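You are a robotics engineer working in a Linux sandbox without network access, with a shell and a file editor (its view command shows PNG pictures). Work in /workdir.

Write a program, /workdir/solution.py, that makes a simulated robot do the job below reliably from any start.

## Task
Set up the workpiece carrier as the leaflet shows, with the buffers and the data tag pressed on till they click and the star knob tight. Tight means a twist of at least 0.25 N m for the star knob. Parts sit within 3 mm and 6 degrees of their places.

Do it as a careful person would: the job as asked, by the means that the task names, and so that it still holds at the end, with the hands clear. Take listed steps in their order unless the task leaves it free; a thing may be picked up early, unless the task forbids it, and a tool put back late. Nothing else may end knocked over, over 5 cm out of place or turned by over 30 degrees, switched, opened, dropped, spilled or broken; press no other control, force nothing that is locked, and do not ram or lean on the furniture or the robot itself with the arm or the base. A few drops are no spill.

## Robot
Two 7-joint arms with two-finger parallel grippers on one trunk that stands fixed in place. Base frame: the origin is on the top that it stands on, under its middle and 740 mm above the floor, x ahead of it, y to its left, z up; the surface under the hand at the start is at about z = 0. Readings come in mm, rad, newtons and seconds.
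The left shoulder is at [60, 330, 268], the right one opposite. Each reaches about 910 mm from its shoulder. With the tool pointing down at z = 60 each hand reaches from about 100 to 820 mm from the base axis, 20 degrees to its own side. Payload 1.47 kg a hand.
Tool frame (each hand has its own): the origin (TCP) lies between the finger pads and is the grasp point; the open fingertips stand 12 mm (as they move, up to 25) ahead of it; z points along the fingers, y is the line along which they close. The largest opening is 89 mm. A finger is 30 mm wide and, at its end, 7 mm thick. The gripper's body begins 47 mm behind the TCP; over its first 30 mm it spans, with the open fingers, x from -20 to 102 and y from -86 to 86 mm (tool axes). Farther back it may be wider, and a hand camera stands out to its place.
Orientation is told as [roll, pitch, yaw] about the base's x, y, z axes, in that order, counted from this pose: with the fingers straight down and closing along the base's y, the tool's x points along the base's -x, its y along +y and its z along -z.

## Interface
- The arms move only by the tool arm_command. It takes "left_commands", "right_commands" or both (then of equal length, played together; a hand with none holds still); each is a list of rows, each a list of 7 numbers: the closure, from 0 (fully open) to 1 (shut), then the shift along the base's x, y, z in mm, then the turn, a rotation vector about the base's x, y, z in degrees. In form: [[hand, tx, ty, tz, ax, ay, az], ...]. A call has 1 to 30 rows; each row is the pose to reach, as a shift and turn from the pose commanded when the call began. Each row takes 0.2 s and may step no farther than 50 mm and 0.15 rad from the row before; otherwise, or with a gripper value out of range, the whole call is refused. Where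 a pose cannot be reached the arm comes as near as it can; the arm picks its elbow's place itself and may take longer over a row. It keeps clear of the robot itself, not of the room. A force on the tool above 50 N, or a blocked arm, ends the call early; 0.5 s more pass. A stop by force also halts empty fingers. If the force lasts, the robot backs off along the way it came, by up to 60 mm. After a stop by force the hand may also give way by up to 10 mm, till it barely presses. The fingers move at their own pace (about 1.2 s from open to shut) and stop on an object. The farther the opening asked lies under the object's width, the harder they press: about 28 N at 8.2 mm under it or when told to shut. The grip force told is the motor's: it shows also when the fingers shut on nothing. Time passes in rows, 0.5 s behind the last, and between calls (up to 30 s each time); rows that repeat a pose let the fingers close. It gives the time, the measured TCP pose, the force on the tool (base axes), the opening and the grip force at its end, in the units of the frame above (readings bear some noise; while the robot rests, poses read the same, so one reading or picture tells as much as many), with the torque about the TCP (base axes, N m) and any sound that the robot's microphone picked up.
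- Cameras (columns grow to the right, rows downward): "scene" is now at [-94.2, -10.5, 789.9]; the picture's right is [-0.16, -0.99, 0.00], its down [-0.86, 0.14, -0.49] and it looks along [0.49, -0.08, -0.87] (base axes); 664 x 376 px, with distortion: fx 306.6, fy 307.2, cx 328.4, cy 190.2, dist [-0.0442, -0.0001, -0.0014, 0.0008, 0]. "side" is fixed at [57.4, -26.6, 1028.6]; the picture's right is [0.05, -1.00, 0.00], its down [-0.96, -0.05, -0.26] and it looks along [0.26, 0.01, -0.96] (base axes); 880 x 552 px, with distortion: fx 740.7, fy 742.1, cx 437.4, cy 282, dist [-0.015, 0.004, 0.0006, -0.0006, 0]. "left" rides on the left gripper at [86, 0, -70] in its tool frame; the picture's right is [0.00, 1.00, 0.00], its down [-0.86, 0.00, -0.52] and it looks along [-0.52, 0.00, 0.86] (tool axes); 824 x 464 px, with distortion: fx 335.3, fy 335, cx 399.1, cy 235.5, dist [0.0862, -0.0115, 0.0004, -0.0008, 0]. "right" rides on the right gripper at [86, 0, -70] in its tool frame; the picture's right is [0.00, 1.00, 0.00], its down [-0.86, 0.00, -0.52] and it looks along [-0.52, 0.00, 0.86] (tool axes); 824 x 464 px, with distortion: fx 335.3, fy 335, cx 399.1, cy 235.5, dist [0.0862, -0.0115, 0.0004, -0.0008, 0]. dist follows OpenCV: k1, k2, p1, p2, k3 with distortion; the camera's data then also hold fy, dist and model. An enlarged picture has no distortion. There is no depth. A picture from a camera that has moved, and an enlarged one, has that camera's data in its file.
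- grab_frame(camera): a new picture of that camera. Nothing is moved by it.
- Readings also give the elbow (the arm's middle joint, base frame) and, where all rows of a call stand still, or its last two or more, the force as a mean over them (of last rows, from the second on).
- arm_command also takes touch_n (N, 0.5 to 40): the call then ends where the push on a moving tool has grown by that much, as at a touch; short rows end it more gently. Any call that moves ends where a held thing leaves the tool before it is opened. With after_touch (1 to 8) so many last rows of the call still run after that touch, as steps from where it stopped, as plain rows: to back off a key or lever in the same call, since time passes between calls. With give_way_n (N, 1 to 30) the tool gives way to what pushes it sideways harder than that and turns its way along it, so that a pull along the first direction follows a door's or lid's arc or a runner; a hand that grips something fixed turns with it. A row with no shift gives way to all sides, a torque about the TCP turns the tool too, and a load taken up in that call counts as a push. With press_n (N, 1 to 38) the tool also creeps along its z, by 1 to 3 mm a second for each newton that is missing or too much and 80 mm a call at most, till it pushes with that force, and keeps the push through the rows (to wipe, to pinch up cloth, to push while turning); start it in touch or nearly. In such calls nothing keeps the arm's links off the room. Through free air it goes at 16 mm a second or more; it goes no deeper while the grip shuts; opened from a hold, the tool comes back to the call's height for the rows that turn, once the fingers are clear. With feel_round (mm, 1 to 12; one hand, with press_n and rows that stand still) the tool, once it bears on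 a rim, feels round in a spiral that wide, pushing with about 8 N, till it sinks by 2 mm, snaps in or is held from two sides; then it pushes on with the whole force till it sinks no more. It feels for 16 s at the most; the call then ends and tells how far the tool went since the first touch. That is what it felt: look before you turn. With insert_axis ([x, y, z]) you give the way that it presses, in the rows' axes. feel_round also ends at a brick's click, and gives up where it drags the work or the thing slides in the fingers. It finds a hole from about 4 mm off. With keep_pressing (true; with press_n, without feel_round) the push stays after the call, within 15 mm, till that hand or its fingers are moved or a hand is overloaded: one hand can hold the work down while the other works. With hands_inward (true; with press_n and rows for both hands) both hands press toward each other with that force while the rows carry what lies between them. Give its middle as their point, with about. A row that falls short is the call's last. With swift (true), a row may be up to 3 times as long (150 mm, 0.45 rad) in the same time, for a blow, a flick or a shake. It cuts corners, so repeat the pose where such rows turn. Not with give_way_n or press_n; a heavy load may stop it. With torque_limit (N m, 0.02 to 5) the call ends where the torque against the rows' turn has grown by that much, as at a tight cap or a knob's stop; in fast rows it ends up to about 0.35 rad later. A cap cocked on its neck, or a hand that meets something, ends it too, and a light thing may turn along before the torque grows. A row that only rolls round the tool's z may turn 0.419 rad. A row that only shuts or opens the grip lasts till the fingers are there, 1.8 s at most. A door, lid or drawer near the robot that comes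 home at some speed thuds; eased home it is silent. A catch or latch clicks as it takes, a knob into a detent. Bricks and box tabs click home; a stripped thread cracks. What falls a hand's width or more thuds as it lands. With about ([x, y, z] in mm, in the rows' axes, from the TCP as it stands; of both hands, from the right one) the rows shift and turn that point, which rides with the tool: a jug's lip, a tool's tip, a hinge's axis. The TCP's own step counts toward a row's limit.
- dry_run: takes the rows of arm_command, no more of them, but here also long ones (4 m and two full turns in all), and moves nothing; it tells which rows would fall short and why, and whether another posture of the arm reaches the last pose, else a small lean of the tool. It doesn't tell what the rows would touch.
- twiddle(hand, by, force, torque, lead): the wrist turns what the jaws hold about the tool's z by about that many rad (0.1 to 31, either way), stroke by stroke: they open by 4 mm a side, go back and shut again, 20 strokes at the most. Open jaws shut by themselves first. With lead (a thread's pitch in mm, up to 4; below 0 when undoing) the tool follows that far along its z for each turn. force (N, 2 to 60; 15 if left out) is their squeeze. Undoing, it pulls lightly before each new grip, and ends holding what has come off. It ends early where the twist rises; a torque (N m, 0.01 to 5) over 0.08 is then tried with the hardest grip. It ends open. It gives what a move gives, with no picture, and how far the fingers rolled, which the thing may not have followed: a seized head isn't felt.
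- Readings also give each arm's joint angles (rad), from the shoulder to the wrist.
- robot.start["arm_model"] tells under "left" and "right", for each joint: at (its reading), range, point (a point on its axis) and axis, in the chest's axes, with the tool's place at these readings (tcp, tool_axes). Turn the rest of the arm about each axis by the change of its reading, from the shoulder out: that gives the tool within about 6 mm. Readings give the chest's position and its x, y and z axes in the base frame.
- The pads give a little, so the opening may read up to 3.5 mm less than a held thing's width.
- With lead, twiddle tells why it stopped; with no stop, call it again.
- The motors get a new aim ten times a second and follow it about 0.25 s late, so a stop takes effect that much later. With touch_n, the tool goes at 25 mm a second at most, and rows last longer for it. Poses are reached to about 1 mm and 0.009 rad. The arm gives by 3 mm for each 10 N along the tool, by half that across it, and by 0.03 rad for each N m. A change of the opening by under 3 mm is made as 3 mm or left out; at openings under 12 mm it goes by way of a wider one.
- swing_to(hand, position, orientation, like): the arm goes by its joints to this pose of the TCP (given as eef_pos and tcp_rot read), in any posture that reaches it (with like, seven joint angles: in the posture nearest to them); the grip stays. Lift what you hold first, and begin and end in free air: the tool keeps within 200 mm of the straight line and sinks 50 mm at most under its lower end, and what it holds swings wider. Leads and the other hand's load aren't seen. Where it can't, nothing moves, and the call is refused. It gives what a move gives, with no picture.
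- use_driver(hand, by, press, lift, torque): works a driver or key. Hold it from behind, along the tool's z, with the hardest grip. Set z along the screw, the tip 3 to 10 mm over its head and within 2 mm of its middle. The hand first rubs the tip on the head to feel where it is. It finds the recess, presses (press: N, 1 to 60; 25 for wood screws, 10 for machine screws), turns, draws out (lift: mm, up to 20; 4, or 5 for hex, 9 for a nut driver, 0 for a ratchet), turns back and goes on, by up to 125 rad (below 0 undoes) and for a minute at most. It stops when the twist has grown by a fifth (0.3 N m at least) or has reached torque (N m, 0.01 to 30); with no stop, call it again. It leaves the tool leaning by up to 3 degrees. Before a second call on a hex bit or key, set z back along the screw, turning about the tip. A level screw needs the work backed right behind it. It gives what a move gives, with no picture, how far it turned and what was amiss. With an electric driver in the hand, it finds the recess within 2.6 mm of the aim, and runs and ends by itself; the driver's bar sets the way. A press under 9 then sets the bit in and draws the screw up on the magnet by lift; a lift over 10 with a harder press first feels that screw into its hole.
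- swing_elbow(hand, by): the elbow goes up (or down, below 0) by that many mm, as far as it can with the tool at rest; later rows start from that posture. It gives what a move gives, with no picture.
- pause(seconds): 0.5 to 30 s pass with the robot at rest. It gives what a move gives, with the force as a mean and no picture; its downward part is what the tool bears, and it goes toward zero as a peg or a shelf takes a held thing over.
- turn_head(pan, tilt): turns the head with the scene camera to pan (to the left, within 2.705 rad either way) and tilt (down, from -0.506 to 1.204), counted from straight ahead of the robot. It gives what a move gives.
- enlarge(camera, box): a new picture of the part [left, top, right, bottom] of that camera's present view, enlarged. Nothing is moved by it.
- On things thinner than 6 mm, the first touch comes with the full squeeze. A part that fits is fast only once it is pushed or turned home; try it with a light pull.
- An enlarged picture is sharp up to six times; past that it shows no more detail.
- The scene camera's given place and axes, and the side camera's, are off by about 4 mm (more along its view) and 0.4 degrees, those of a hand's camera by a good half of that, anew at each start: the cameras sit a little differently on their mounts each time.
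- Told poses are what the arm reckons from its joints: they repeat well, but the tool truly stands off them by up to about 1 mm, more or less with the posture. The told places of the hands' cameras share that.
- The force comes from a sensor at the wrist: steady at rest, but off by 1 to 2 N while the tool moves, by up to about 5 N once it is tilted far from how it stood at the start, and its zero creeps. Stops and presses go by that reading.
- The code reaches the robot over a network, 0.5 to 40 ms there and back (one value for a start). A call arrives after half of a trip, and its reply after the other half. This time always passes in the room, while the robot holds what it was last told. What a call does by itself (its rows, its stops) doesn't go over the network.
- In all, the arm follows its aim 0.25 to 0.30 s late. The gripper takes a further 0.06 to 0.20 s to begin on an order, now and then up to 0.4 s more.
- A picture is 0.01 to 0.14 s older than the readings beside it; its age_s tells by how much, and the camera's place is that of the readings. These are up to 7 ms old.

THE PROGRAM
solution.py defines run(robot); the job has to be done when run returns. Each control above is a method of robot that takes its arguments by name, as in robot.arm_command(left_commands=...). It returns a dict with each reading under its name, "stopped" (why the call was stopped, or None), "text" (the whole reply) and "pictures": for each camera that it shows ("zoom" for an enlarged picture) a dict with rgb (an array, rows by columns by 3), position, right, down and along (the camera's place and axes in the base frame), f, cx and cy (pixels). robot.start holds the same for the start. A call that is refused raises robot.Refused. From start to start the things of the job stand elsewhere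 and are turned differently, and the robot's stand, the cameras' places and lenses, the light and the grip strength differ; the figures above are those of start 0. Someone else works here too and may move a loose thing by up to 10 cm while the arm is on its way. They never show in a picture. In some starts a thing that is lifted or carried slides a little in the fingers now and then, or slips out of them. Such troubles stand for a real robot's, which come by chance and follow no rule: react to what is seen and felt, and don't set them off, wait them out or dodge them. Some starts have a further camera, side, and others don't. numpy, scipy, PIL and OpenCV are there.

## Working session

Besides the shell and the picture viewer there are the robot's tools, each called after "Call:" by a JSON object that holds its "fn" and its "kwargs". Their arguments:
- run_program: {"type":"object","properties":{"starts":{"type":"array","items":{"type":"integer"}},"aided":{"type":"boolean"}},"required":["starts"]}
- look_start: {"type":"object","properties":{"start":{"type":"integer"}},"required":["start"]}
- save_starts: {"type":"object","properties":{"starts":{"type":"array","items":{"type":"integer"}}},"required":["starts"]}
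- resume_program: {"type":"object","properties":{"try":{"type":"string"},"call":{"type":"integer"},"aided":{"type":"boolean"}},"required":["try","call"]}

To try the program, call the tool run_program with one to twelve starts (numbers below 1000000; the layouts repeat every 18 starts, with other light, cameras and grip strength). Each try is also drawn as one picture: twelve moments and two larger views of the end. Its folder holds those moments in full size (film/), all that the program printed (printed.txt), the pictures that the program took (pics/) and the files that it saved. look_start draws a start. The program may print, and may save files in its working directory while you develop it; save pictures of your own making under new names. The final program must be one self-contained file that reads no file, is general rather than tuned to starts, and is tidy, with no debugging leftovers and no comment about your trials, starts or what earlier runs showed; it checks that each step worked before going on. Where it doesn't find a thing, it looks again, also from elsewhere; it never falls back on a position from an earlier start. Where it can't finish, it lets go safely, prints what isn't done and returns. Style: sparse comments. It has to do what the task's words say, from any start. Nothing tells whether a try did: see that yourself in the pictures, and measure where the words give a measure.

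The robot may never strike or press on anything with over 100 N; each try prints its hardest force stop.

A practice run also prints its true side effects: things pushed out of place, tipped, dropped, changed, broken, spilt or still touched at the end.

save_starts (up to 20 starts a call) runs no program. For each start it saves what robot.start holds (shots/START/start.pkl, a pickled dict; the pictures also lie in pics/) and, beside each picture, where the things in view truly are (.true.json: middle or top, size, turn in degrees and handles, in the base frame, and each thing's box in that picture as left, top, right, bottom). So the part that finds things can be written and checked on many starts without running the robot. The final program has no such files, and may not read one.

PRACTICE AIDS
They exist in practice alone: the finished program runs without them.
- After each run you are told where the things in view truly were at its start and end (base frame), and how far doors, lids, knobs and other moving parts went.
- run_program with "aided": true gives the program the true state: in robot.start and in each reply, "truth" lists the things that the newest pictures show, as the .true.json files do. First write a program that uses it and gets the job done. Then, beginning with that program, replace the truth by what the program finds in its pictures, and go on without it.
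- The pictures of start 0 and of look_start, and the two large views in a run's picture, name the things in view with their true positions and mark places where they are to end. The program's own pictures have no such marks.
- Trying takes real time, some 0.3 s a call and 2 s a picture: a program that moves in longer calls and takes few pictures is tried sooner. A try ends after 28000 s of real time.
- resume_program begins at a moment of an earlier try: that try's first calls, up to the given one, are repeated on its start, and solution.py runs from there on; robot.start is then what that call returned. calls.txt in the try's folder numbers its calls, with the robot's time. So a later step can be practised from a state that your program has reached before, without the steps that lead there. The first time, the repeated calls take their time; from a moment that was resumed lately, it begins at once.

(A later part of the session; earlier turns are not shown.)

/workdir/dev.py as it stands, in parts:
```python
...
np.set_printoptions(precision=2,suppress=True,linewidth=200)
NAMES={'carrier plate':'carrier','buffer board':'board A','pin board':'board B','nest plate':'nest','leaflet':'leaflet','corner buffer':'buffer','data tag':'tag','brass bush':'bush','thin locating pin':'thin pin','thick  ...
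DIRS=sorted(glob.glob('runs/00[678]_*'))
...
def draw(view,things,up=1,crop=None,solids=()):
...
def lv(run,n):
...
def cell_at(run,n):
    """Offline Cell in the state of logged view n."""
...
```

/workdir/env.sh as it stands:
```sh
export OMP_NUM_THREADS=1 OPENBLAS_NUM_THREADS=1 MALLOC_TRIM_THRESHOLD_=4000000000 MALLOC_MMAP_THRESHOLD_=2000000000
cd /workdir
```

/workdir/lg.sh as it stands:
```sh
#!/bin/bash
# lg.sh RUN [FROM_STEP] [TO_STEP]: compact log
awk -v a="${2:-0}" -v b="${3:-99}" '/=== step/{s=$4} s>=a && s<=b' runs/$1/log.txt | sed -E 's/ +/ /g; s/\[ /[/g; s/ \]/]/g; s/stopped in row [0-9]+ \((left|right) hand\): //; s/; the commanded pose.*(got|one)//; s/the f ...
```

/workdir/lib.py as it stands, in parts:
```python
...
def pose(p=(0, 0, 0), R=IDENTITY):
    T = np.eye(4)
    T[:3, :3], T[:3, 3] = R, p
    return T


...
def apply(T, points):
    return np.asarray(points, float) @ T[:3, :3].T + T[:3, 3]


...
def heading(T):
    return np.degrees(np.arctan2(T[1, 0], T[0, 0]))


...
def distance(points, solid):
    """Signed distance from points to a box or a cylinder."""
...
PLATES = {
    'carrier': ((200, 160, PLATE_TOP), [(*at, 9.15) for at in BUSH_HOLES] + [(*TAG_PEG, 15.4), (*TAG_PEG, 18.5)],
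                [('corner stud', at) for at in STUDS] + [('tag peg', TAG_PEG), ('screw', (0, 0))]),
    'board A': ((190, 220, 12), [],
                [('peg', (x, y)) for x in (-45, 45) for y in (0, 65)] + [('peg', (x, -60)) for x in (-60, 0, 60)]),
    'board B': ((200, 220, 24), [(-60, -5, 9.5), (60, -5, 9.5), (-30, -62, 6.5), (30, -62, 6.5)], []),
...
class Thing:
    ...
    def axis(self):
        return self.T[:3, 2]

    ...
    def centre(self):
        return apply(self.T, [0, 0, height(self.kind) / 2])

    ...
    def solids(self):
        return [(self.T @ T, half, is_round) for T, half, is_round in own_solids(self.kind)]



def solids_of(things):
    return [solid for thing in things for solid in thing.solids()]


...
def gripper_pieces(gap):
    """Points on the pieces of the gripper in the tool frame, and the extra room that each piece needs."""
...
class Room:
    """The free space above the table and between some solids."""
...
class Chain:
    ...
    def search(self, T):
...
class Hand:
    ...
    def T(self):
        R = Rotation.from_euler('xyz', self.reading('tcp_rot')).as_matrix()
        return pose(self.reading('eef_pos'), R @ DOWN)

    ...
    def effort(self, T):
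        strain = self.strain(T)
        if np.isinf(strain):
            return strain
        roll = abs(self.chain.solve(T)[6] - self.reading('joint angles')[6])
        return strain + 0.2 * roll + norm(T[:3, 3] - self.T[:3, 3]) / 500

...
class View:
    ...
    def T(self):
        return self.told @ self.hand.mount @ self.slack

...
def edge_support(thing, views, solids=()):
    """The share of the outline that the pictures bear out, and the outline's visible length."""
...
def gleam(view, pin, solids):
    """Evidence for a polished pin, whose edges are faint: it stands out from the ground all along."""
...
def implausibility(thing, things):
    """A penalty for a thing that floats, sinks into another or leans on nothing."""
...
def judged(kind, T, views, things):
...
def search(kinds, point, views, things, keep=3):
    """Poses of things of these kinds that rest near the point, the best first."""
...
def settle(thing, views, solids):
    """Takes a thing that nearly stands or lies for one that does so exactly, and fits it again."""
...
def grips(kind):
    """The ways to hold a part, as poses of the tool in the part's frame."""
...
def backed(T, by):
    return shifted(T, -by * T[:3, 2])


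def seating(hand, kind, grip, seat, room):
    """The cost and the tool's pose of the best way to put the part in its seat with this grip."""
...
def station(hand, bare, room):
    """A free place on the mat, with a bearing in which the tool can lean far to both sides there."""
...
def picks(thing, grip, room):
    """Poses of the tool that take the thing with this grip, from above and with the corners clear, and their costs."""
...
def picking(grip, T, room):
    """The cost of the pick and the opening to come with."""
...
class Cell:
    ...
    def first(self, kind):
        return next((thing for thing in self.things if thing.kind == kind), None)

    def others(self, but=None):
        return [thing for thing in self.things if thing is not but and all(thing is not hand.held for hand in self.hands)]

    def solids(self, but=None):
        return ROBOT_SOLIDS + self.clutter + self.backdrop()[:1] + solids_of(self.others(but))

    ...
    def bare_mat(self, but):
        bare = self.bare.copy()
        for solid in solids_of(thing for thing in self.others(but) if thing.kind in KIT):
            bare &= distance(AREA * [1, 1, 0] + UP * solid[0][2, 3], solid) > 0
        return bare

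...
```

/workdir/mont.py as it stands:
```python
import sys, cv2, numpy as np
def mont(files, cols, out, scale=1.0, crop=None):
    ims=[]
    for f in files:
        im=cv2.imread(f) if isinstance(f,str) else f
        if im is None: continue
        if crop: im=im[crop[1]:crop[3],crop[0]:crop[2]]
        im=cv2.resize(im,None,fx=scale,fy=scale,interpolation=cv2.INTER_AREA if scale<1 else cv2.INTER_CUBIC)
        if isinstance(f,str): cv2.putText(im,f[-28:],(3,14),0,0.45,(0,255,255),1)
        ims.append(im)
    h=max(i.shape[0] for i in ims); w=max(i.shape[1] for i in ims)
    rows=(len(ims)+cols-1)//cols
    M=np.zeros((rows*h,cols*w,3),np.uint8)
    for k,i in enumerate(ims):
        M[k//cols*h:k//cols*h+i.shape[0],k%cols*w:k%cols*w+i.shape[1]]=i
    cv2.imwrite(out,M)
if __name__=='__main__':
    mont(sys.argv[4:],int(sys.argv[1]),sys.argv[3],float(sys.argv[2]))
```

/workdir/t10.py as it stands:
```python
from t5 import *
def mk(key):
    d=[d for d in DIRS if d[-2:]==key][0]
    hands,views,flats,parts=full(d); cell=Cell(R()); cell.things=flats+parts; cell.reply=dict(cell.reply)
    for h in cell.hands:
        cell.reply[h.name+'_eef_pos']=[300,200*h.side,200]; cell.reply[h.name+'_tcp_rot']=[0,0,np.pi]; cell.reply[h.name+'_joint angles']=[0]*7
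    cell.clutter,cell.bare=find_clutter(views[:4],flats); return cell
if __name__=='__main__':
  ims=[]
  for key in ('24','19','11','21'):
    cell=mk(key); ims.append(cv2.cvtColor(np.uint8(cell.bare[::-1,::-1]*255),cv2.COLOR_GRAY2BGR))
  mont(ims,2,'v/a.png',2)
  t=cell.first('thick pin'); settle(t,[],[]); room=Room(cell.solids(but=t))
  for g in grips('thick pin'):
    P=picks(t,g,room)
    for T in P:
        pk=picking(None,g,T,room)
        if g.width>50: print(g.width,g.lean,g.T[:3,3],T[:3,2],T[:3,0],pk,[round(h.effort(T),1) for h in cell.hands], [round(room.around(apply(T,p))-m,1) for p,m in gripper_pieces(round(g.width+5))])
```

View /workdir/v/a.png

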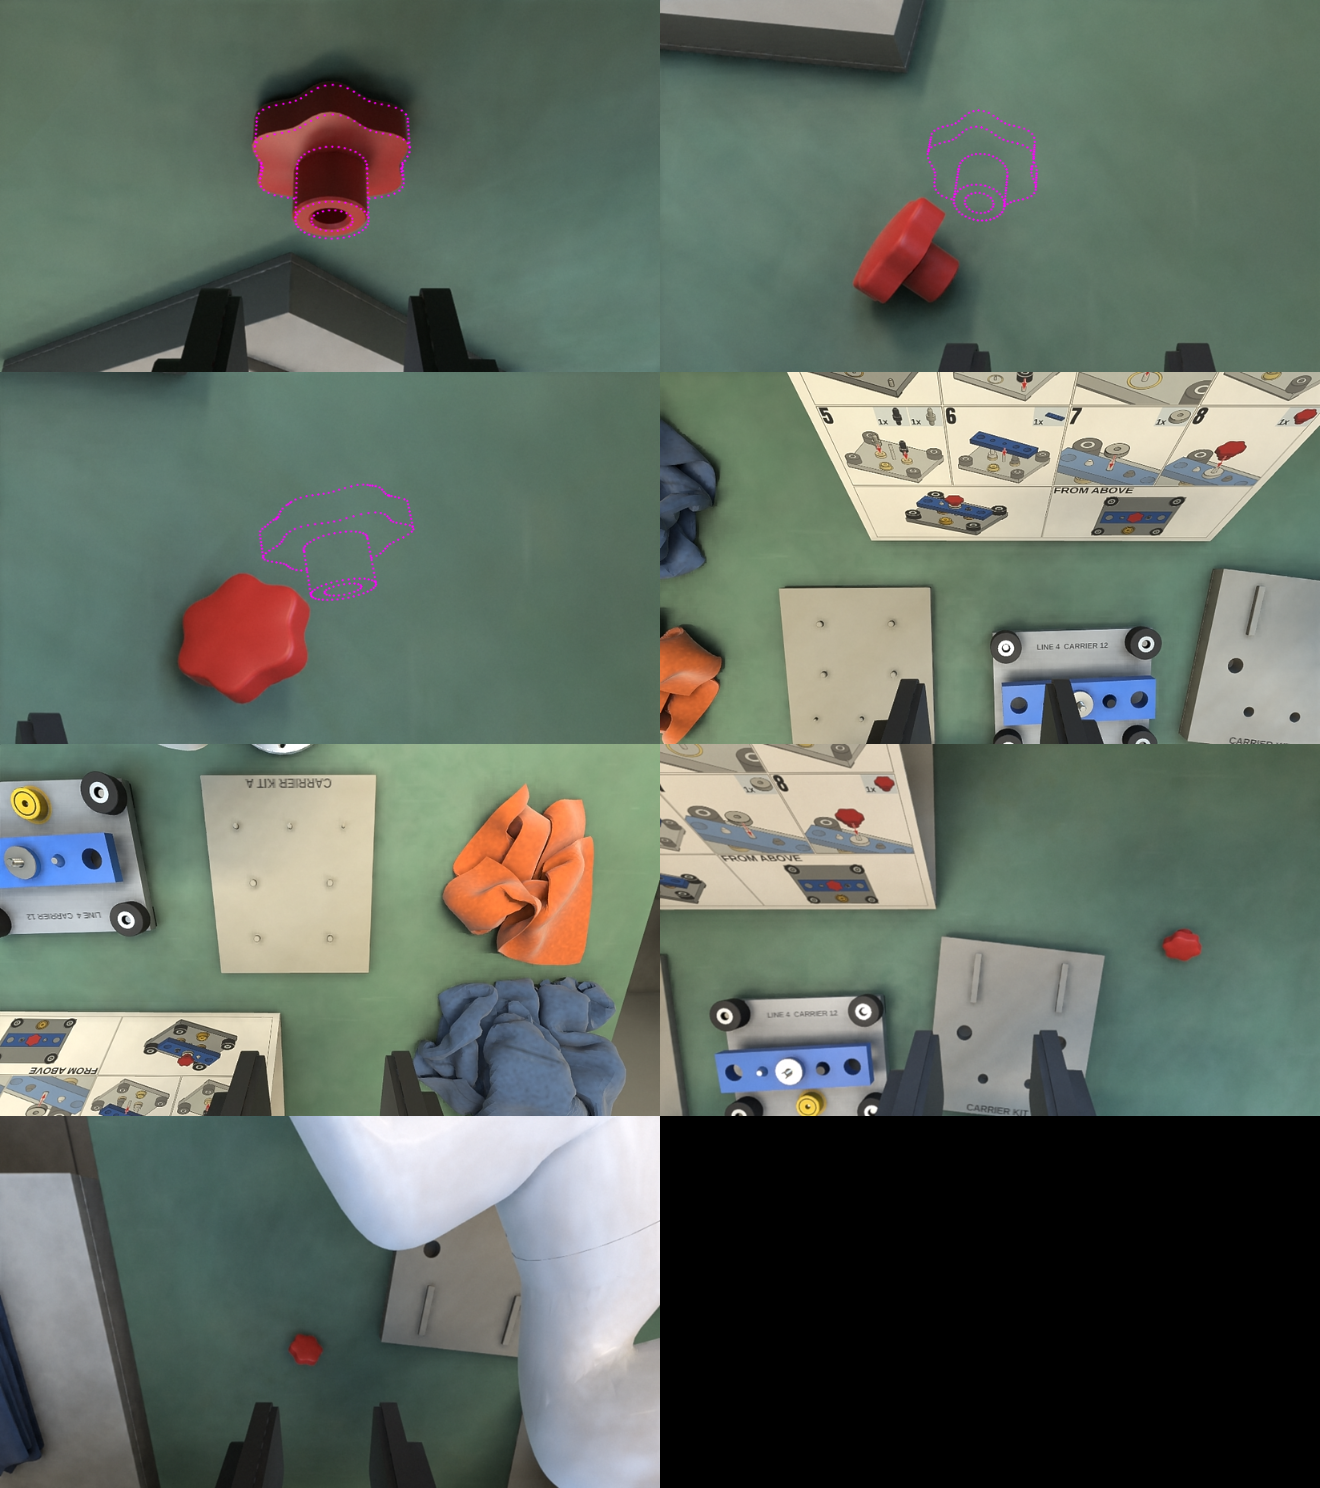

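```bash
cd /workdir && . ./env.sh && W=200 ./lg.sh 012_start49 7 8 | grep -v -E "carrier|lower|down|shut" | head -50; cat > t16.py <<'EOF'
from dev import *
vs=[lv('012_start49',n) for n in (84,85)]
w=vs[0].first('thin pin'); others=[t for t in vs[0].things if t is not w]
opts=search(['thin pin'],w.centre,vs,others,4)+[judged(w.kind,w.T,vs,others)]
print(w.centre,w.axis)
for o in opts:
    print(o.centre,o.axis,round(o.score,1),[np.round(edge_support(o,[v],solids_of(others)),2) for v in vs],[round(gleam(v,o,[])) for v in vs],implausibility(o,others))
o=opts[0]; s=[x for x in opts if x.axis@o.axis<-0.9][0]
ims=[draw(v,[o],2,(o.centre,40)) for v in vs]
ims+=[draw(v,[s],2,(o.centre,40)) for v in vs]
ims=[cv2.resize(i,(550,550)) for i in ims]
cv2.imwrite('v/a.png',np.vstack([np.hstack(ims[:2]),np.hstack(ims[2:])]))
EOF
timeout 100 python3 t16.py
```

```text
 463.4 === step 7 thin pin
 467.9 inspect thin pin [282.55 -169.79 11.79] [61, 62] [('thin pin', 91, 105), ('thin pin', 91, 105), ('thin pin', 90, 81), ('thin pin', 90, 80)]
 467.9 plan right 16.81 b -100 w 21.8 5 [-0.36 0.02 -0.93] [473. -530. 34.] [0.09 0.15 -0.98]
 497.8 pregrasp 63 0.61 166 [0.26 0.1 0.76]
 518.2 inspect thin pin [476.1 -524.79 12.27] [64, 65] [('thin pin', 90, 89), ('thin pin', 90, 89), ('thin pin', 90, 77), ('thin pin', 92, 74)]
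 518.2 shove right [491.87 -479.25 28.57] [0. 0. -1.] [-8.68 -49.24 0.]
 561.2 inspect thin pin [466.21 -572.93 11.2] [66, 67] [('thin pin', 90, 89), ('thin pin', 90, 70), ('thin pin', 90, 66), ('thin pin', 89, 14)]
 561.2 shove right [465.42 -586.47 28.57] [0. 0. -1.] [-8.68 49.24 0.]
 602.3 inspect thin pin [452.59 -505.79 10.42] [68, 69] [('thin pin', 90, 97), ('thin pin', 90, 80), ('thin pin', 96, 43), ('thin pin', 91, 13)]
 602.3 shove right [457.61 -543.71 28.57] [0. 0. -1.] [-8.68 49.24 0.]
 645.5 inspect thin pin [445.39 -462.47 11.51] [70, 71] [('thin pin', 91, 96), ('thin pin', 91, 81), ('thin pin', 91, 81), ('thin pin', 92, 7)]
 645.5 shove right [439.22 -437.66 28.57] [0. 0. -1.] [8.68 -49.24 0.]
 688.8 inspect thin pin [456.27 -518.04 10.77] [72, 73] [('thin pin', 90, 100), ('thin pin', 90, 80), ('thin pin', 90, 80), ('thin pin', 93, 32)]
 688.8 shove right [458.29 -481.57 28.57] [0. 0. -1.] [0. -50. 0.]
 727.9 inspect thin pin [455. -562.78 11.04] [74, 75] [('thin pin', 90, 104), ('thin pin', 90, 86), ('thin pin', 90, 85), ('thin pin', 89, 25)]
 727.9 shove right [441.76 -588.6 28.57] [0. 0. -1.] [8.68 49.24 0.]
 775.9 inspect thin pin [459.76 -508.83 10.39] [76, 77] [('thin pin', 90, 88), ('thin pin', 91, 74), ('thin pin', 91, 73), ('thin pin', 91, 18)]
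 775.9 shove right [504.19 -526.96 28.57] [0. 0. -1.] [-46.98 17.1 0.]
 811.4 inspect thin pin [410.04 -497.65 10.7] [78, 79] [('thin pin', 90, 80), ('thin pin', 90, 66), ('thin pin', 90, 65), ('thin pin', 89, 15)]
 811.4 shove right [462.33 -506.33 28.57] [0. 0. -1.] [-49.24 8.68 0.]
 860.3 inspect thin pin [365.33 -497.76 11.11] [80, 81] [('thin pin', 91, 84), ('thin pin', 90, 71), ('thin pin', 90, 70), ('thin pin', 88, 7)]
 860.3 plan right 11.45 b -30 w 21.8 5 final NOPATH [-0.63 -0.62 -0.47] [265. -72. 52.] [-0.5 0.07 -0.87]
 860.3 shove right [402.25 -529.61 28.57] [0. 0. -1.] [-38.3 32.14 0.]
 906.3 inspect thin pin [341.32 -475.39 11.12] [82, 83] [('thin pin', 90, 87), ('thin pin', 91, 75), ('thin pin', 91, 74), ('thin pin', 93, 31)]
 906.3 shove right [374.75 -440.72 28.57] [0. 0. -1.] [-43.3 -25. 0.]
 951.5 inspect thin pin [295.66 -496.66 11.6] [84, 85] [('thin pin', 90, 65), ('thin pin', 90, 30), ('thin pin', 96, 24), ('thin pin', 86, 22)]
 951.5 plan right 6.68 b -30 w 11.8 10 final [-0.18 0.86 -0.48] [226. -61. 66.] [0.46 -0.19 -0.87]
 958.6 pregrasp 86 0.55 208 [-0.07 0.03 0.41]
 972.5 in hand 0.55 [0.55 0.48 0.26 0.29 0.38 0.46 0.23] [2.74 0.81 -1.54] 0.4
 980.5 seat thin pin 0.69 [-0.1 -0.28 0.56] 0.1
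 980.5 === step 8 thick pin
 987.9 inspect thick pin [175.48 -344.31 5.19] [89, 90] [('thick pin', 90, 96), ('thick pin', 88, 42), ('thick pin', 92, 31), ('thick pin', 94, 20)]
 987.9 plan right 18.7 b 130 w 21.8 10 [-0.65 -0.05 -0.76] [471. -533. 34.] [0.32 0.56 -0.77]
1007.4 pregrasp 91 0.83 195 [0.04 1.12 -0.89]
1032.7 inspect thick pin [476.62 -523.89 11.12] [92, 93] [('thick pin', 92, 81), ('thick pin', 93, 77), ('thick pin', 87, 27), ('thick pin', 89, 21)]
1032.7 shove right [459.98 -571.17 28.57] [0. 0. -1.] [8.68 49.24 0.]
1072.5 inspect thick pin [484.11 -477.42 12.56] [94, 95] [('thick pin', 91, 70), ('thick pin', 89, 25), ('thick pin', 91, 23), ('buffer', 91, -2)]
1072.5 shove right [451.77 -518.26 28.57] [0. 0. -1.] [38.3 32.14 0.]
1112.9 inspect thick pin [531.03 -460.43 12.04] [96, 97] [('thick pin', 90, 109), ('thick pin', 91, 37), ('thick pin', 91, 37), ('thick pin', 87, 22)]
1112.9 shove right [525.04 -443.22 28.57] [0. 0. -1.] [0. -50. 0.]
1154.9 inspect thick pin [527.91 -525.97 10.35] [98, 99] [('thick pin', 91, 104), ('thick pin', 91, 30), ('thick pin', 89, 21), ('thick pin', 89, 5)]
1154.9 shove right [535.44 -552.02 28.57] [0. 0. -1.] [-8.68 49.24 0.]
1193.1 inspect thick pin [523.2 -470.65 10.81] [100, 101] [('thick pin', 91, 104), ('thick pin', 91, 30), ('thick pin', 89, 25), ('thick pin', 2, 12)]
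1193.1 shove right [531.97 -508.01 28.57] [0. 0. -1.] [0. 50. 0.]
1229.9 inspect thick pin [530.19 -425.93 10.82] [102, 103] [('thick pin', 90, 91), ('thick pin', 90, 89), ('thick pin', 90, 32), ('thick pin', 95, 26)]
1229.9 shove right [529.74 -395.44 28.57] [0. 0. -1.] [0. -50. 0.]
1267.0 inspect thick pin [530.53 -476.25 11.13] [104, 105] [('thick pin', 90, 68), ('thick pin', 92, 25), ('thick pin', 98, 5), ('thick pin', 93, 2)]
1267.0 shove right [529.33 -503.3 28.57] [0. 0. -1.] [0. 50. 0.]
1308.2 inspect thick pin [531.12 -421.55 11.48] [106, 107] [('thick pin', 90, 89), ('thick pin', 90, 31), ('thick pin', 90, 24), ('thick pin', 93, 9)]
1308.2 shove right [529.41 -397.37 28.57] [0. 0. -1.] [0. -50. 0.]
[ 295.66 -496.66   11.6 ] [0.65 0.76 0.01]
[ 314.33 -500.18   11.4 ] [ 0.08 -1.   -0.01] 65.3 [array([  0.49, 214.5 ]), array([  0.48, 206.25])] [25, 29] 0
[ 313.14 -495.52   11.66] [-0.23  0.97 -0.  ] 30.2 [array([  0.28, 206.25]), array([  0.34, 210.  ])] [30, 27] 0
[ 311.95 -498.85    9.25] [ 0.19 -0.98 -0.1 ] 23.6 [array([  0.27, 211.5 ]), array([  0.29, 210.  ])] [28, 28] 0
[ 313.23 -493.4    13.29] [0.11 0.99 0.07] 21.9 [array([  0.34, 205.5 ]), array([  0.24, 209.25])] [28, 19] 0
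[ 311.92 -499.06   10.13] [-0.12 -0.99  0.04] 14.1 [array([  0.26, 212.25]), array([  0.25, 207.75])] [25, 22] 0
[ 296.09 -496.74   11.56] [ 0.6   0.8  -0.05] -75.8 [array([  0.11, 209.25]), array([  0.09, 195.75])] [-34, -37] 0
```

View /workdir/v/a.png

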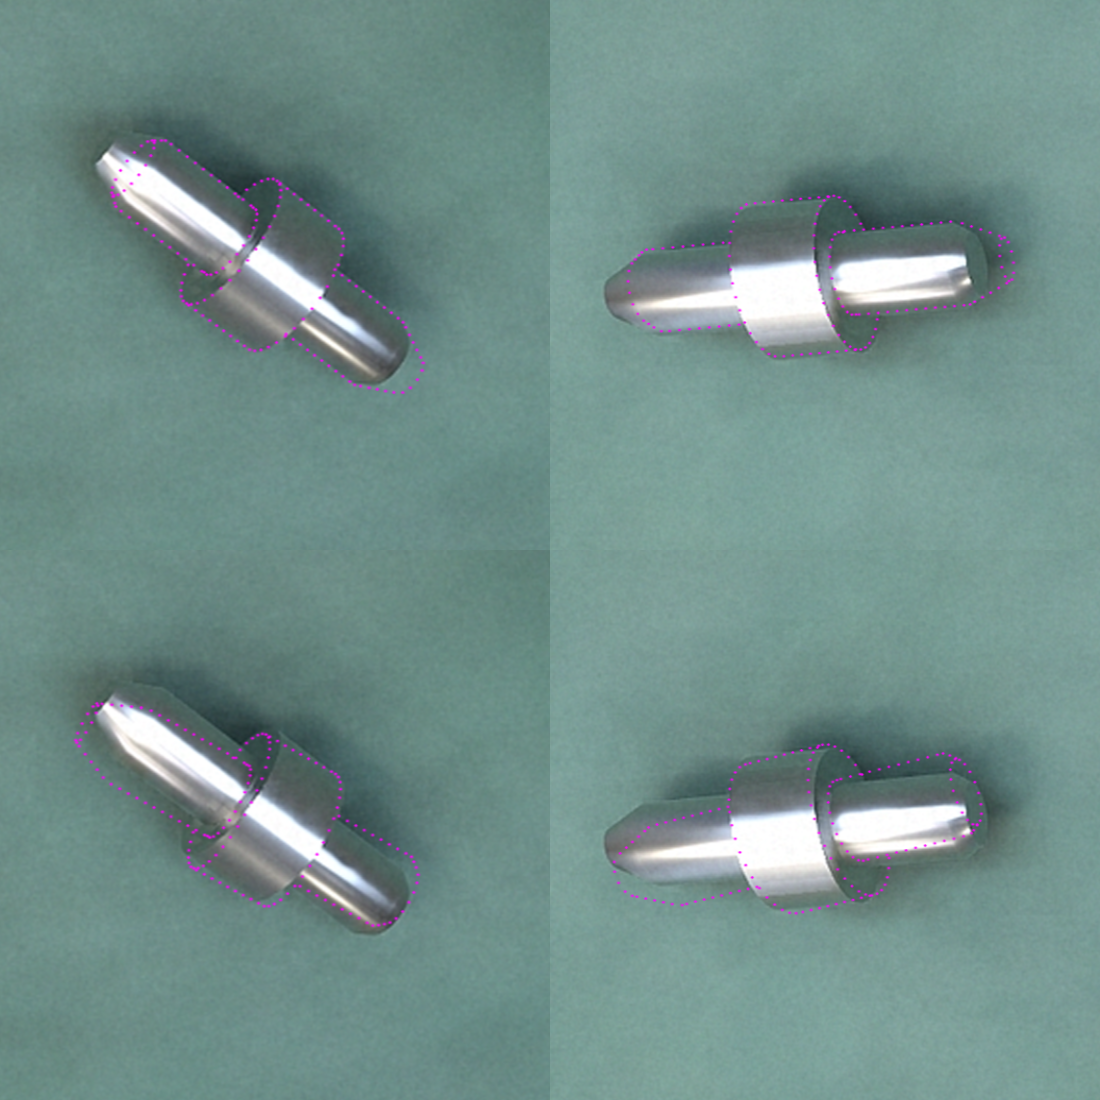

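```bash
cd /workdir && . ./env.sh && cat > t17.py <<'EOF'
from dev import *
c=cell_at('012_start49',93)
vs=[lv('012_start49',n) for n in (92,93)]
w=c.first('thick pin'); others=c.others(but=w)
w.T=settle(search(['thick pin'],w.centre,vs,others)[0],vs,[]).T
print(w.centre,w.axis,[(t.kind,t.centre.round(),round(heading(t.T))) for t in c.things if t.kind in PLATES or t.kind=='leaflet'])
print([(T[:3,3].round(),h) for T,h,_ in c.clutter])
room=Room(c.solids(but=w)); seat=c.first('carrier').T@pose((36,0,11))
for g in grips(w.kind):
    if -40<=g.lean<=60:
        P,cs=picks(w,g,room)
        if len(P):
            out=[]
            for h in c.hands:
                e=[h.effort(T) for T in P]; k=np.argmin(e)
                out.append((h.name,round(min(e),1),np.round(picking(g,P[k],room),1),round(seating(h,w.kind,g,seat,room)[0],1)))
            print(g.lean,g.width,g.T[:3,3].round(1),len(P),P[0][:3,2],out)
EOF
timeout 300 python3 t17.py | head -50
```

```text
[ 475.19 -526.39   12.56] [ 0.51  0.86 -0.02] [('nest', array([ 415., -286.,   38.]), -85), ('carrier', array([250., -33.,  10.]), 82), ('board B', array([ 350., -292.,   12.]), -85), ('board A', array([331., 203.,   6.]), -89), ('leaflet', array([491., -31., 133.]), -90)]
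[(array([228., 482.,  40.]), array([16.,  6., 40.])), (array([260., 482.,  40.]), array([16., 38., 40.])), (array([260., 558.,  40.]), array([16., 30., 40.])), (array([292., 512.,  40.]), array([16., 84., 40.])), (array([324., 512.,  40.]), array([16., 88., 40.])), (array([356., 530.,  40.]), array([16., 74., 40.])), (array([388., 556.,  40.]), array([16., 44., 40.])), (array([420., 566.,  40.]), array([16.,  2., 40.])), (array([420., 580.,  40.]), array([16.,  0., 40.])), (array([452., 524.,  40.]), array([16., 80., 40.])), (array([484., 522.,  40.]), array([16., 86., 40.])), (array([516., 516.,  40.]), array([16., 92., 40.])), (array([548., 148.,  40.]), array([16.,  8., 40.])), (array([548., 506.,  40.]), array([ 16., 102.,  40.])), (array([ 580., -212.,   40.]), array([16., 16., 40.])), (array([580., 144.,  40.]), array([16., 32., 40.])), (array([580., 516.,  40.]), array([16., 92., 40.])), (array([ 612., -210.,   40.]), array([16., 18., 40.])), (array([612., 132.,  40.]), array([16., 40., 40.])), (array([612., 530.,  40.]), array([16., 74., 40.]))]
-40 21.8 [-20.1   0.   40.1] 4 [-0.37 -0.69 -0.63] [('left', inf, array([ inf, 31.8]), inf), ('right', np.float64(1.2), array([ inf, 26.8]), inf)]
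-40 21.8 [-19.3   0.   39.2] 3 [-0.37 -0.69 -0.63] [('left', inf, array([ inf, 31.8]), inf), ('right', np.float64(1.6), array([ inf, 31.8]), inf)]
-40 21.8 [-18.5   0.   38.2] 3 [-0.37 -0.69 -0.63] [('left', inf, array([ inf, 31.8]), inf), ('right', np.float64(1.6), array([ inf, 31.8]), inf)]
-40 21.8 [-17.5   0.   37.1] 1 [-0.37 -0.69 -0.63] [('left', inf, array([ inf, 31.8]), inf), ('right', np.float64(1.6), array([ inf, 31.8]), inf)]
-40 21.8 [-23.1   0.   37.6] 8 [-0.37 -0.69 -0.63] [('left', inf, array([ inf, 31.8]), inf), ('right', np.float64(1.2), array([ inf, 31.8]), inf)]
-40 21.8 [-22.3   0.   36.6] 7 [-0.37 -0.69 -0.63] [('left', inf, array([ inf, 31.8]), inf), ('right', np.float64(1.2), array([ inf, 31.8]), inf)]
-40 21.8 [-21.5   0.   35.7] 6 [-0.37 -0.69 -0.63] [('left', inf, array([ inf, 31.8]), inf), ('right', np.float64(1.2), array([ inf, 31.8]), inf)]
-40 21.8 [-20.6   0.   34.5] 5 [-0.37 -0.69 -0.63] [('left', inf, array([ inf, 31.8]), inf), ('right', np.float64(1.2), array([ inf, 31.8]), inf)]
-40 21.8 [-19.3   0.   33. ] 3 [-0.37 -0.69 -0.63] [('left', inf, array([ inf, 31.8]), inf), ('right', np.float64(1.6), array([ inf, 31.8]), inf)]
-40 21.8 [-18.    0.   31.4] 3 [-0.37 -0.69 -0.63] [('left', inf, array([ inf, 31.8]), inf), ('right', np.float64(1.6), array([ inf, 31.8]), inf)]
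-30 21.8 [-17.    0.   43.4] 3 [-0.42 -0.77 -0.48] [('left', inf, array([ inf, 31.8]), np.float64(2.5)), ('right', np.float64(2.0), array([ inf, 31.8]), np.float64(2.7))]
-30 21.8 [-16.3   0.   42.3] 3 [-0.42 -0.77 -0.48] [('left', inf, array([ inf, 31.8]), inf), ('right', np.float64(2.0), array([ inf, 31.8]), inf)]
-30 21.8 [-15.7   0.   41.2] 3 [-0.42 -0.77 -0.48] [('left', inf, array([ inf, 31.8]), inf), ('right', np.float64(2.0), array([ inf, 31.8]), inf)]
-30 21.8 [-20.4   0.   41.4] 7 [-0.42 -0.77 -0.48] [('left', inf, array([ inf, 31.8]), np.float64(2.5)), ('right', np.float64(1.3), array([ inf, 26.8]), np.float64(2.7))]
-30 21.8 [-19.8   0.   40.3] 7 [-0.42 -0.77 -0.48] [('left', inf, array([ inf, 31.8]), inf), ('right', np.float64(1.3), array([ inf, 26.8]), inf)]
-30 21.8 [-19.2   0.   39.2] 6 [-0.42 -0.77 -0.48] [('left', inf, array([ inf, 31.8]), inf), ('right', np.float64(1.3), array([ inf, 26.8]), inf)]
-30 21.8 [-18.4   0.   37.9] 5 [-0.42 -0.77 -0.48] [('left', inf, array([ inf, 31.8]), inf), ('right', np.float64(1.3), array([ inf, 26.8]), inf)]
-30 21.8 [-17.4   0.   36.2] 3 [-0.42 -0.77 -0.48] [('left', inf, array([ inf, 31.8]), inf), ('right', np.float64(2.0), array([ inf, 31.8]), inf)]
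-30 21.8 [-16.4   0.   34.5] 3 [-0.42 -0.77 -0.48] [('left', inf, array([ inf, 31.8]), inf), ('right', np.float64(2.0), array([ inf, 31.8]), inf)]
60 21.8 [20.8  0.  36. ] 3 [-0.22 -0.47 -0.85] [('left', inf, array([ 0. , 31.8]), inf), ('right', np.float64(0.6), array([ 0. , 31.8]), inf)]
60 21.8 [19.7  0.  35.4] 3 [-0.22 -0.47 -0.85] [('left', inf, array([ 0. , 31.8]), inf), ('right', np.float64(0.6), array([ 0. , 31.8]), inf)]
60 21.8 [23.3  0.  31.7] 7 [-0.22 -0.47 -0.85] [('left', inf, array([ 0. , 31.8]), inf), ('right', np.float64(0.6), array([ inf, 31.8]), inf)]
60 21.8 [22.2  0.  31.1] 5 [-0.22 -0.47 -0.85] [('left', inf, array([ 0. , 31.8]), inf), ('right', np.float64(0.6), array([ inf, 31.8]), inf)]
60 21.8 [20.9  0.  30.3] 3 [-0.22 -0.47 -0.85] [('left', inf, array([ 0. , 31.8]), inf), ('right', np.float64(0.6), array([ 0. , 31.8]), inf)]
60 21.8 [19.2  0.  29.3] 2 [-0.22 -0.47 -0.85] [('left', inf, array([ 0. , 31.8]), inf), ('right', np.float64(0.6), array([ 0. , 31.8]), inf)]
60 21.8 [25.3  0.  28.2] 9 [-0.03 -0.58 -0.81] [('left', inf, array([ 0. , 31.8]), inf), ('right', np.float64(0.6), array([ 0. , 31.8]), inf)]
60 21.8 [24.2  0.  27.6] 8 [-0.03 -0.58 -0.81] [('left', inf, array([ 1.2, 26.8]), inf), ('right', np.float64(0.6), array([ 0. , 31.8]), inf)]
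60 21.8 [22.9  0.  26.8] 6 [-0.22 -0.47 -0.85] [('left', inf, array([ 0. , 31.8]), inf), ('right', np.float64(0.6), array([ 0. , 31.8]), inf)]
60 21.8 [21.2  0.  25.8] 3 [-0.22 -0.47 -0.85] [('left', inf, array([ 0. , 31.8]), inf), ('right', np.float64(0.6), array([ 0. , 31.8]), inf)]
60 21.8 [19.5  0.  24.8] 3 [-0.22 -0.47 -0.85] [('left', inf, array([ 0. , 31.8]), inf), ('right', np.float64(0.6), array([ 0. , 31.8]), inf)]
-40 15.7 [-20.1   0.   54.7] 4 [-0.37 -0.69 -0.63] [('left', inf, array([ inf, 25.7]), np.float64(3.1)), ('right', np.float64(1.3), array([ inf, 20.7]), np.float64(3.4))]
-40 15.7 [-23.1   0.   52.1] 10 [-0.37 -0.69 -0.63] [('left', inf, array([ inf, 25.7]), np.float64(3.1)), ('right', np.float64(1.2), array([ inf, 20.7]), np.float64(3.4))]
-30 15.7 [-17.    0.   57.9] 3 [-0.42 -0.77 -0.48] [('left', inf, array([ inf, 25.7]), np.float64(2.4)), ('right', np.float64(2.0), array([ inf, 25.7]), np.float64(2.6))]
-30 15.7 [-16.3   0.   56.8] 3 [-0.42 -0.77 -0.48] [('left', inf, array([ inf, 25.7]), np.float64(2.4)), ('right', np.float64(2.0), array([ inf, 25.7]), np.float64(2.6))]
-30 15.7 [-15.7   0.   55.7] 1 [-0.42 -0.77 -0.48] [('left', inf, array([ inf, 25.7]), np.float64(2.4)), ('right', np.float64(2.0), array([ inf, 25.7]), np.float64(2.6))]
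-30 15.7 [-20.4   0.   55.9] 8 [-0.42 -0.77 -0.48] [('left', inf, array([ inf, 25.7]), np.float64(2.4)), ('right', np.float64(1.3), array([ inf, 20.7]), np.float64(2.6))]
-30 15.7 [-19.8   0.   54.8] 7 [-0.42 -0.77 -0.48] [('left', inf, array([ inf, 25.7]), np.float64(2.4)), ('right', np.float64(1.3), array([ inf, 20.7]), np.float64(2.6))]
-30 15.7 [-19.2   0.   53.7] 7 [-0.42 -0.77 -0.48] [('left', inf, array([ inf, 25.7]), np.float64(2.5)), ('right', np.float64(1.3), array([ inf, 20.7]), np.float64(2.6))]
```

```bash
cd /workdir && . ./env.sh && cat >> t17.py <<'EOF'
print('-----')
g=[g for g in grips(w.kind) if g.lean==-30 and g.width==15.7][3]
P,cs=picks(w,g,room)
for T in P[:8]:
    for by in (0,25,55):
        d=[(round(min(distance(apply(backed(T,by),pts),s).min()-m for pts,m in gripper_pieces(26)),1),s[0][:3,3].round()) for s in room.solids]
        print(by,T[:3,3],min(d,key=lambda x:x[0]),[round(apply(backed(T,by),pts)[:,2].min()-m,1) for pts,m in gripper_pieces(26)])
print(station(c.hands[1],c.bare_mat(w),room))
EOF
timeout 300 python3 t17.py | sed -n '/-----/,$p' | sed 's/np.float64//g'
```

```text
-----
0 [ 489.94 -499.78   28.24] ((9.9), array([635., -31., 133.])) [(1.4), (9.9), (16.9), (21.0), (23.1), (104.2), (45.6)]
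25 [ 489.94 -499.78   28.24] ((-7.3), array([635., -31., 133.])) [(13.4), (21.9), (28.9), (33.0), (35.1), (116.2), (57.7)]
55 [ 489.94 -499.78   28.24] ((-10.3), array([635., -31., 133.])) [(27.9), (36.3), (43.4), (47.5), (49.5), (130.6), (72.1)]
0 [ 492.51 -501.31   28.42] ((10.2), array([635., -31., 133.])) [(1.6), (10.1), (17.1), (21.2), (23.3), (104.3), (45.8)]
25 [ 492.51 -501.31   28.42] ((-4.9), array([635., -31., 133.])) [(13.6), (22.1), (29.1), (33.2), (35.3), (116.3), (57.8)]
55 [ 492.51 -501.31   28.42] ((-12.7), array([741.,   0., 500.])) [(28.0), (36.5), (43.5), (47.6), (49.7), (130.8), (72.2)]
0 [ 487.36 -498.25   28.07] ((8.8), array([539., -31., 133.])) [(1.2), (9.7), (16.7), (20.8), (22.9), (104.0), (45.5)]
25 [ 487.36 -498.25   28.07] ((-9.8), array([635., -31., 133.])) [(13.3), (21.7), (28.8), (32.9), (34.9), (116.0), (57.5)]
55 [ 487.36 -498.25   28.07] ((-10.8), array([635., -31., 133.])) [(27.7), (36.2), (43.2), (47.3), (49.4), (130.4), (71.9)]
[[   0.5    -0.87    0.    476.  ]
 [   0.87    0.5     0.   -524.  ]
 [   0.      0.      1.      0.  ]
 [   0.      0.      0.      1.  ]]
```

```bash
cd /workdir && . ./env.sh && W=250 ./lg.sh 012_start39 8 | head -24; ls runs/012_start39 | grep -i thickpin; cat t15.py; ls shots/3/pics shots/21/pics 2>/dev/null; grep -n "" runs/012_start39/calls.txt | tail -3 | cut -c1-200
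```

```text
 489.9 === step 8 thick pin
 495.1 inspect thick pin [154.09 -284.3 11.49] [62, 63] [('thick pin', 91, 69), ('thick pin', 91, 69), ('thick pin', 93, 39), ('thick pin', 94, 39)]
 522.3 shove left [145.32 -320.11 31.66] [-0.16 -0.75 -0.64] [0. 100. 0.]
 522.3 shove right [145.32 -320.11 31.66] [-0.16 -0.75 -0.64] [0. 100. 0.]
 522.3 shove left [145.32 -320.11 31.66] [-0.16 -0.75 -0.64] [0. 50. 0.]
 522.3 shove right [145.32 -320.11 31.66] [-0.16 -0.75 -0.64] [0. 50. 0.]
 522.3 TROUBLE the thick pin cannot be grasped
 557.2 things nest 343,-263,38 t0 s94; carrier 252,9,10 t0 s61; board B 278,-257,11 t0 s93; board A 300,263,5 t0 s65; leaflet 440,21,132 t0 s0; knob 249,361,26 t1 s76; thick pin 153,-284,7 t89 s37; washer 232,297,15 t0 s74
 592.4 inspect thick pin [153.64 -284.49 7.52] [68, 69] [('thick pin', 90, 74), ('thick pin', 90, 74), ('thick pin', 97, 10), ('thick pin', 92, 9)]
 603.7 shove left [148.69 -319.81 31.66] [-0.16 -0.75 -0.64] [0. 100. 0.]
 603.7 shove left [144.69 -319.81 31.66] [-0.16 -0.75 -0.64] [0. 100. 0.]
 603.7 shove right [148.69 -319.81 31.66] [-0.16 -0.75 -0.64] [0. 100. 0.]
 603.7 shove right [151. -318.32 31.66] [-0. -0.77 -0.64] [0. 100. 0.]
 603.7 shove right [144.69 -319.81 31.66] [-0.16 -0.75 -0.64] [0. 100. 0.]
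 603.7 shove left [148.69 -319.81 31.66] [-0.16 -0.75 -0.64] [0. 50. 0.]
 603.7 shove left [144.69 -319.81 31.66] [-0.16 -0.75 -0.64] [0. 50. 0.]
 603.7 shove right [148.69 -319.81 31.66] [-0.16 -0.75 -0.64] [0. 50. 0.]
 603.7 shove right [151. -318.32 31.66] [-0. -0.77 -0.64] [0. 50. 0.]
 603.7 shove right [144.69 -319.81 31.66] [-0.16 -0.75 -0.64] [0. 50. 0.]
 603.7 shove left [151. -318.32 31.66] [-0. -0.77 -0.64] [0. 100. 0.]
 603.7 shove left [151. -318.32 31.66] [-0. -0.77 -0.64] [0. 50. 0.]
 603.7 TROUBLE the thick pin cannot be grasped
 641.8 things nest 343,-262,39 t0 s86; carrier 252,9,10 t0 s59; board B 278,-257,12 t0 s94; board A 300,263,5 t0 s64; leaflet 438,21,132 t0 s0; knob 250,361,28 t5 s111; thick pin 153,-283,10 t92 s60; washer 232,297,17 t6 s43
 676.3 inspect thick pin [153.93 -283.36 10.27] [74, 75] [('thick pin', 89, 75), ('thick pin', 90, 75), ('thick pin', 90, 5), ('thick pin', 93, -4)]
o062_inspect_thickpin.jpg
o063_inspect_thickpin.jpg
o068_inspect_thickpin.jpg
o069_inspect_thickpin.jpg
o074_inspect_thickpin.jpg
o075_inspect_thickpin.jpg
o080_inspect_thickpin.jpg
o081_inspect_thickpin.jpg
from t10 import *
cell=mk('21'); t=cell.first('thick pin'); settle(t,[],[]); kind=t.kind
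cell.things=[x for x in cell.things if x.kind not in ('bush','thin pin')]; room=Room(cell.solids(but=t))
t0=time.time(); S=shoves(cell,t); print(len(S),time.time()-t0)
for h,T,tr in S[:8]: print(h.name,T[:3,3],T[:3,2],T[:3,0],tr,round(h.effort(T),1),[round(room.around(apply(T,p))-m) for p,m in gripper_pieces(0)],round(Room(t.solids()).clearance(T,0),1))
t.T=shifted(t.T,S[0][2]); p=next(plans(cell,t,cell.first('carrier').T@pose(STEPS[8][1]))); print(p.cost,p.hand.name,p.grip[1:],p.pick[:3,2],p.place[:3,3])
h=cell.hands[0]; st=station(h,cell.bare_mat(t),room); print('station',st)
res=[]
for g in grips('thick pin'):
    P,c=picks(t,g,room)
    for T,cc in zip(P,c):
        if cc<0.3: 
            pk=picking(g,T,room)
            if np.isfinite(pk[0]): res.append((round(pk[0]+g.cost,1),g.width,g.lean,round(float(h.effort(T)),1),T[:3,2],setting_down(h,t,g,st,room)[0]))
print(len(res))
for r in sorted(res,key=lambda r:r[0])[:8]: print(*r)
shots/3/pics:
000_left.json
000_left.png
000_left.true.json
000_right.json
000_right.png
000_right.true.json
000_scene.json
000_scene.png
000_scene.true.json
000_side.json
000_side.png
000_side.true.json
673:673 789.0 s dry_run
674:674 789.1 s dry_run
675:675 789.3 s dry_run
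```

```bash
cd /workdir && . ./env.sh && python3 mont.py 2 0.8 v/a.png runs/012_start39/o062_inspect_thickpin.jpg runs/012_start39/o063_inspect_thickpin.jpg shots/3/pics/000_side.png shots/3/pics/000_scene.png; awk '$2>485 && $2<530' runs/012_start39/calls.txt | head -60 | tr '\n' ';'
```

```text
297 487.6 s arm_command;298 488.8 s arm_command;299 489.9 s arm_command;300 489.9 s enlarge;301 490.8 s dry_run;302 492.5 s arm_command;303 492.5 s enlarge;304 492.7 s dry_run;305 495.1 s arm_command;306 495.1 s enlarge;307 501.9 s dry_run;308 519.1 s dry_run;309 520.1 s dry_run;310 522.3 s arm_command;311 522.5 s dry_run;312 522.5 s dry_run;313 522.6 s dry_run;314 522.8 s dry_run;315 522.8 s dry_run;316 522.9 s dry_run;317 523.1 s dry_run;318 523.2 s dry_run;319 523.3 s dry_run;320 523.4 s dry_run;321 523.5 s dry_run;322 523.5 s dry_run;323 523.6 s dry_run;324 523.8 s dry_run;325 523.9 s dry_run;326 524.0 s dry_run;327 524.1 s dry_run;328 524.3 s dry_run;329 524.3 s dry_run;330 524.4 s dry_run;331 524.6 s dry_run;332 524.7 s dry_run;333 524.8 s dry_run;334 524.8 s dry_run;335 524.9 s dry_run;336 525.0 s dry_run;337 525.0 s dry_run;338 525.2 s dry_run;339 525.3 s dry_run;340 527.2 s arm_command;341 527.3 s enlarge;342 527.5 s dry_run;
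```

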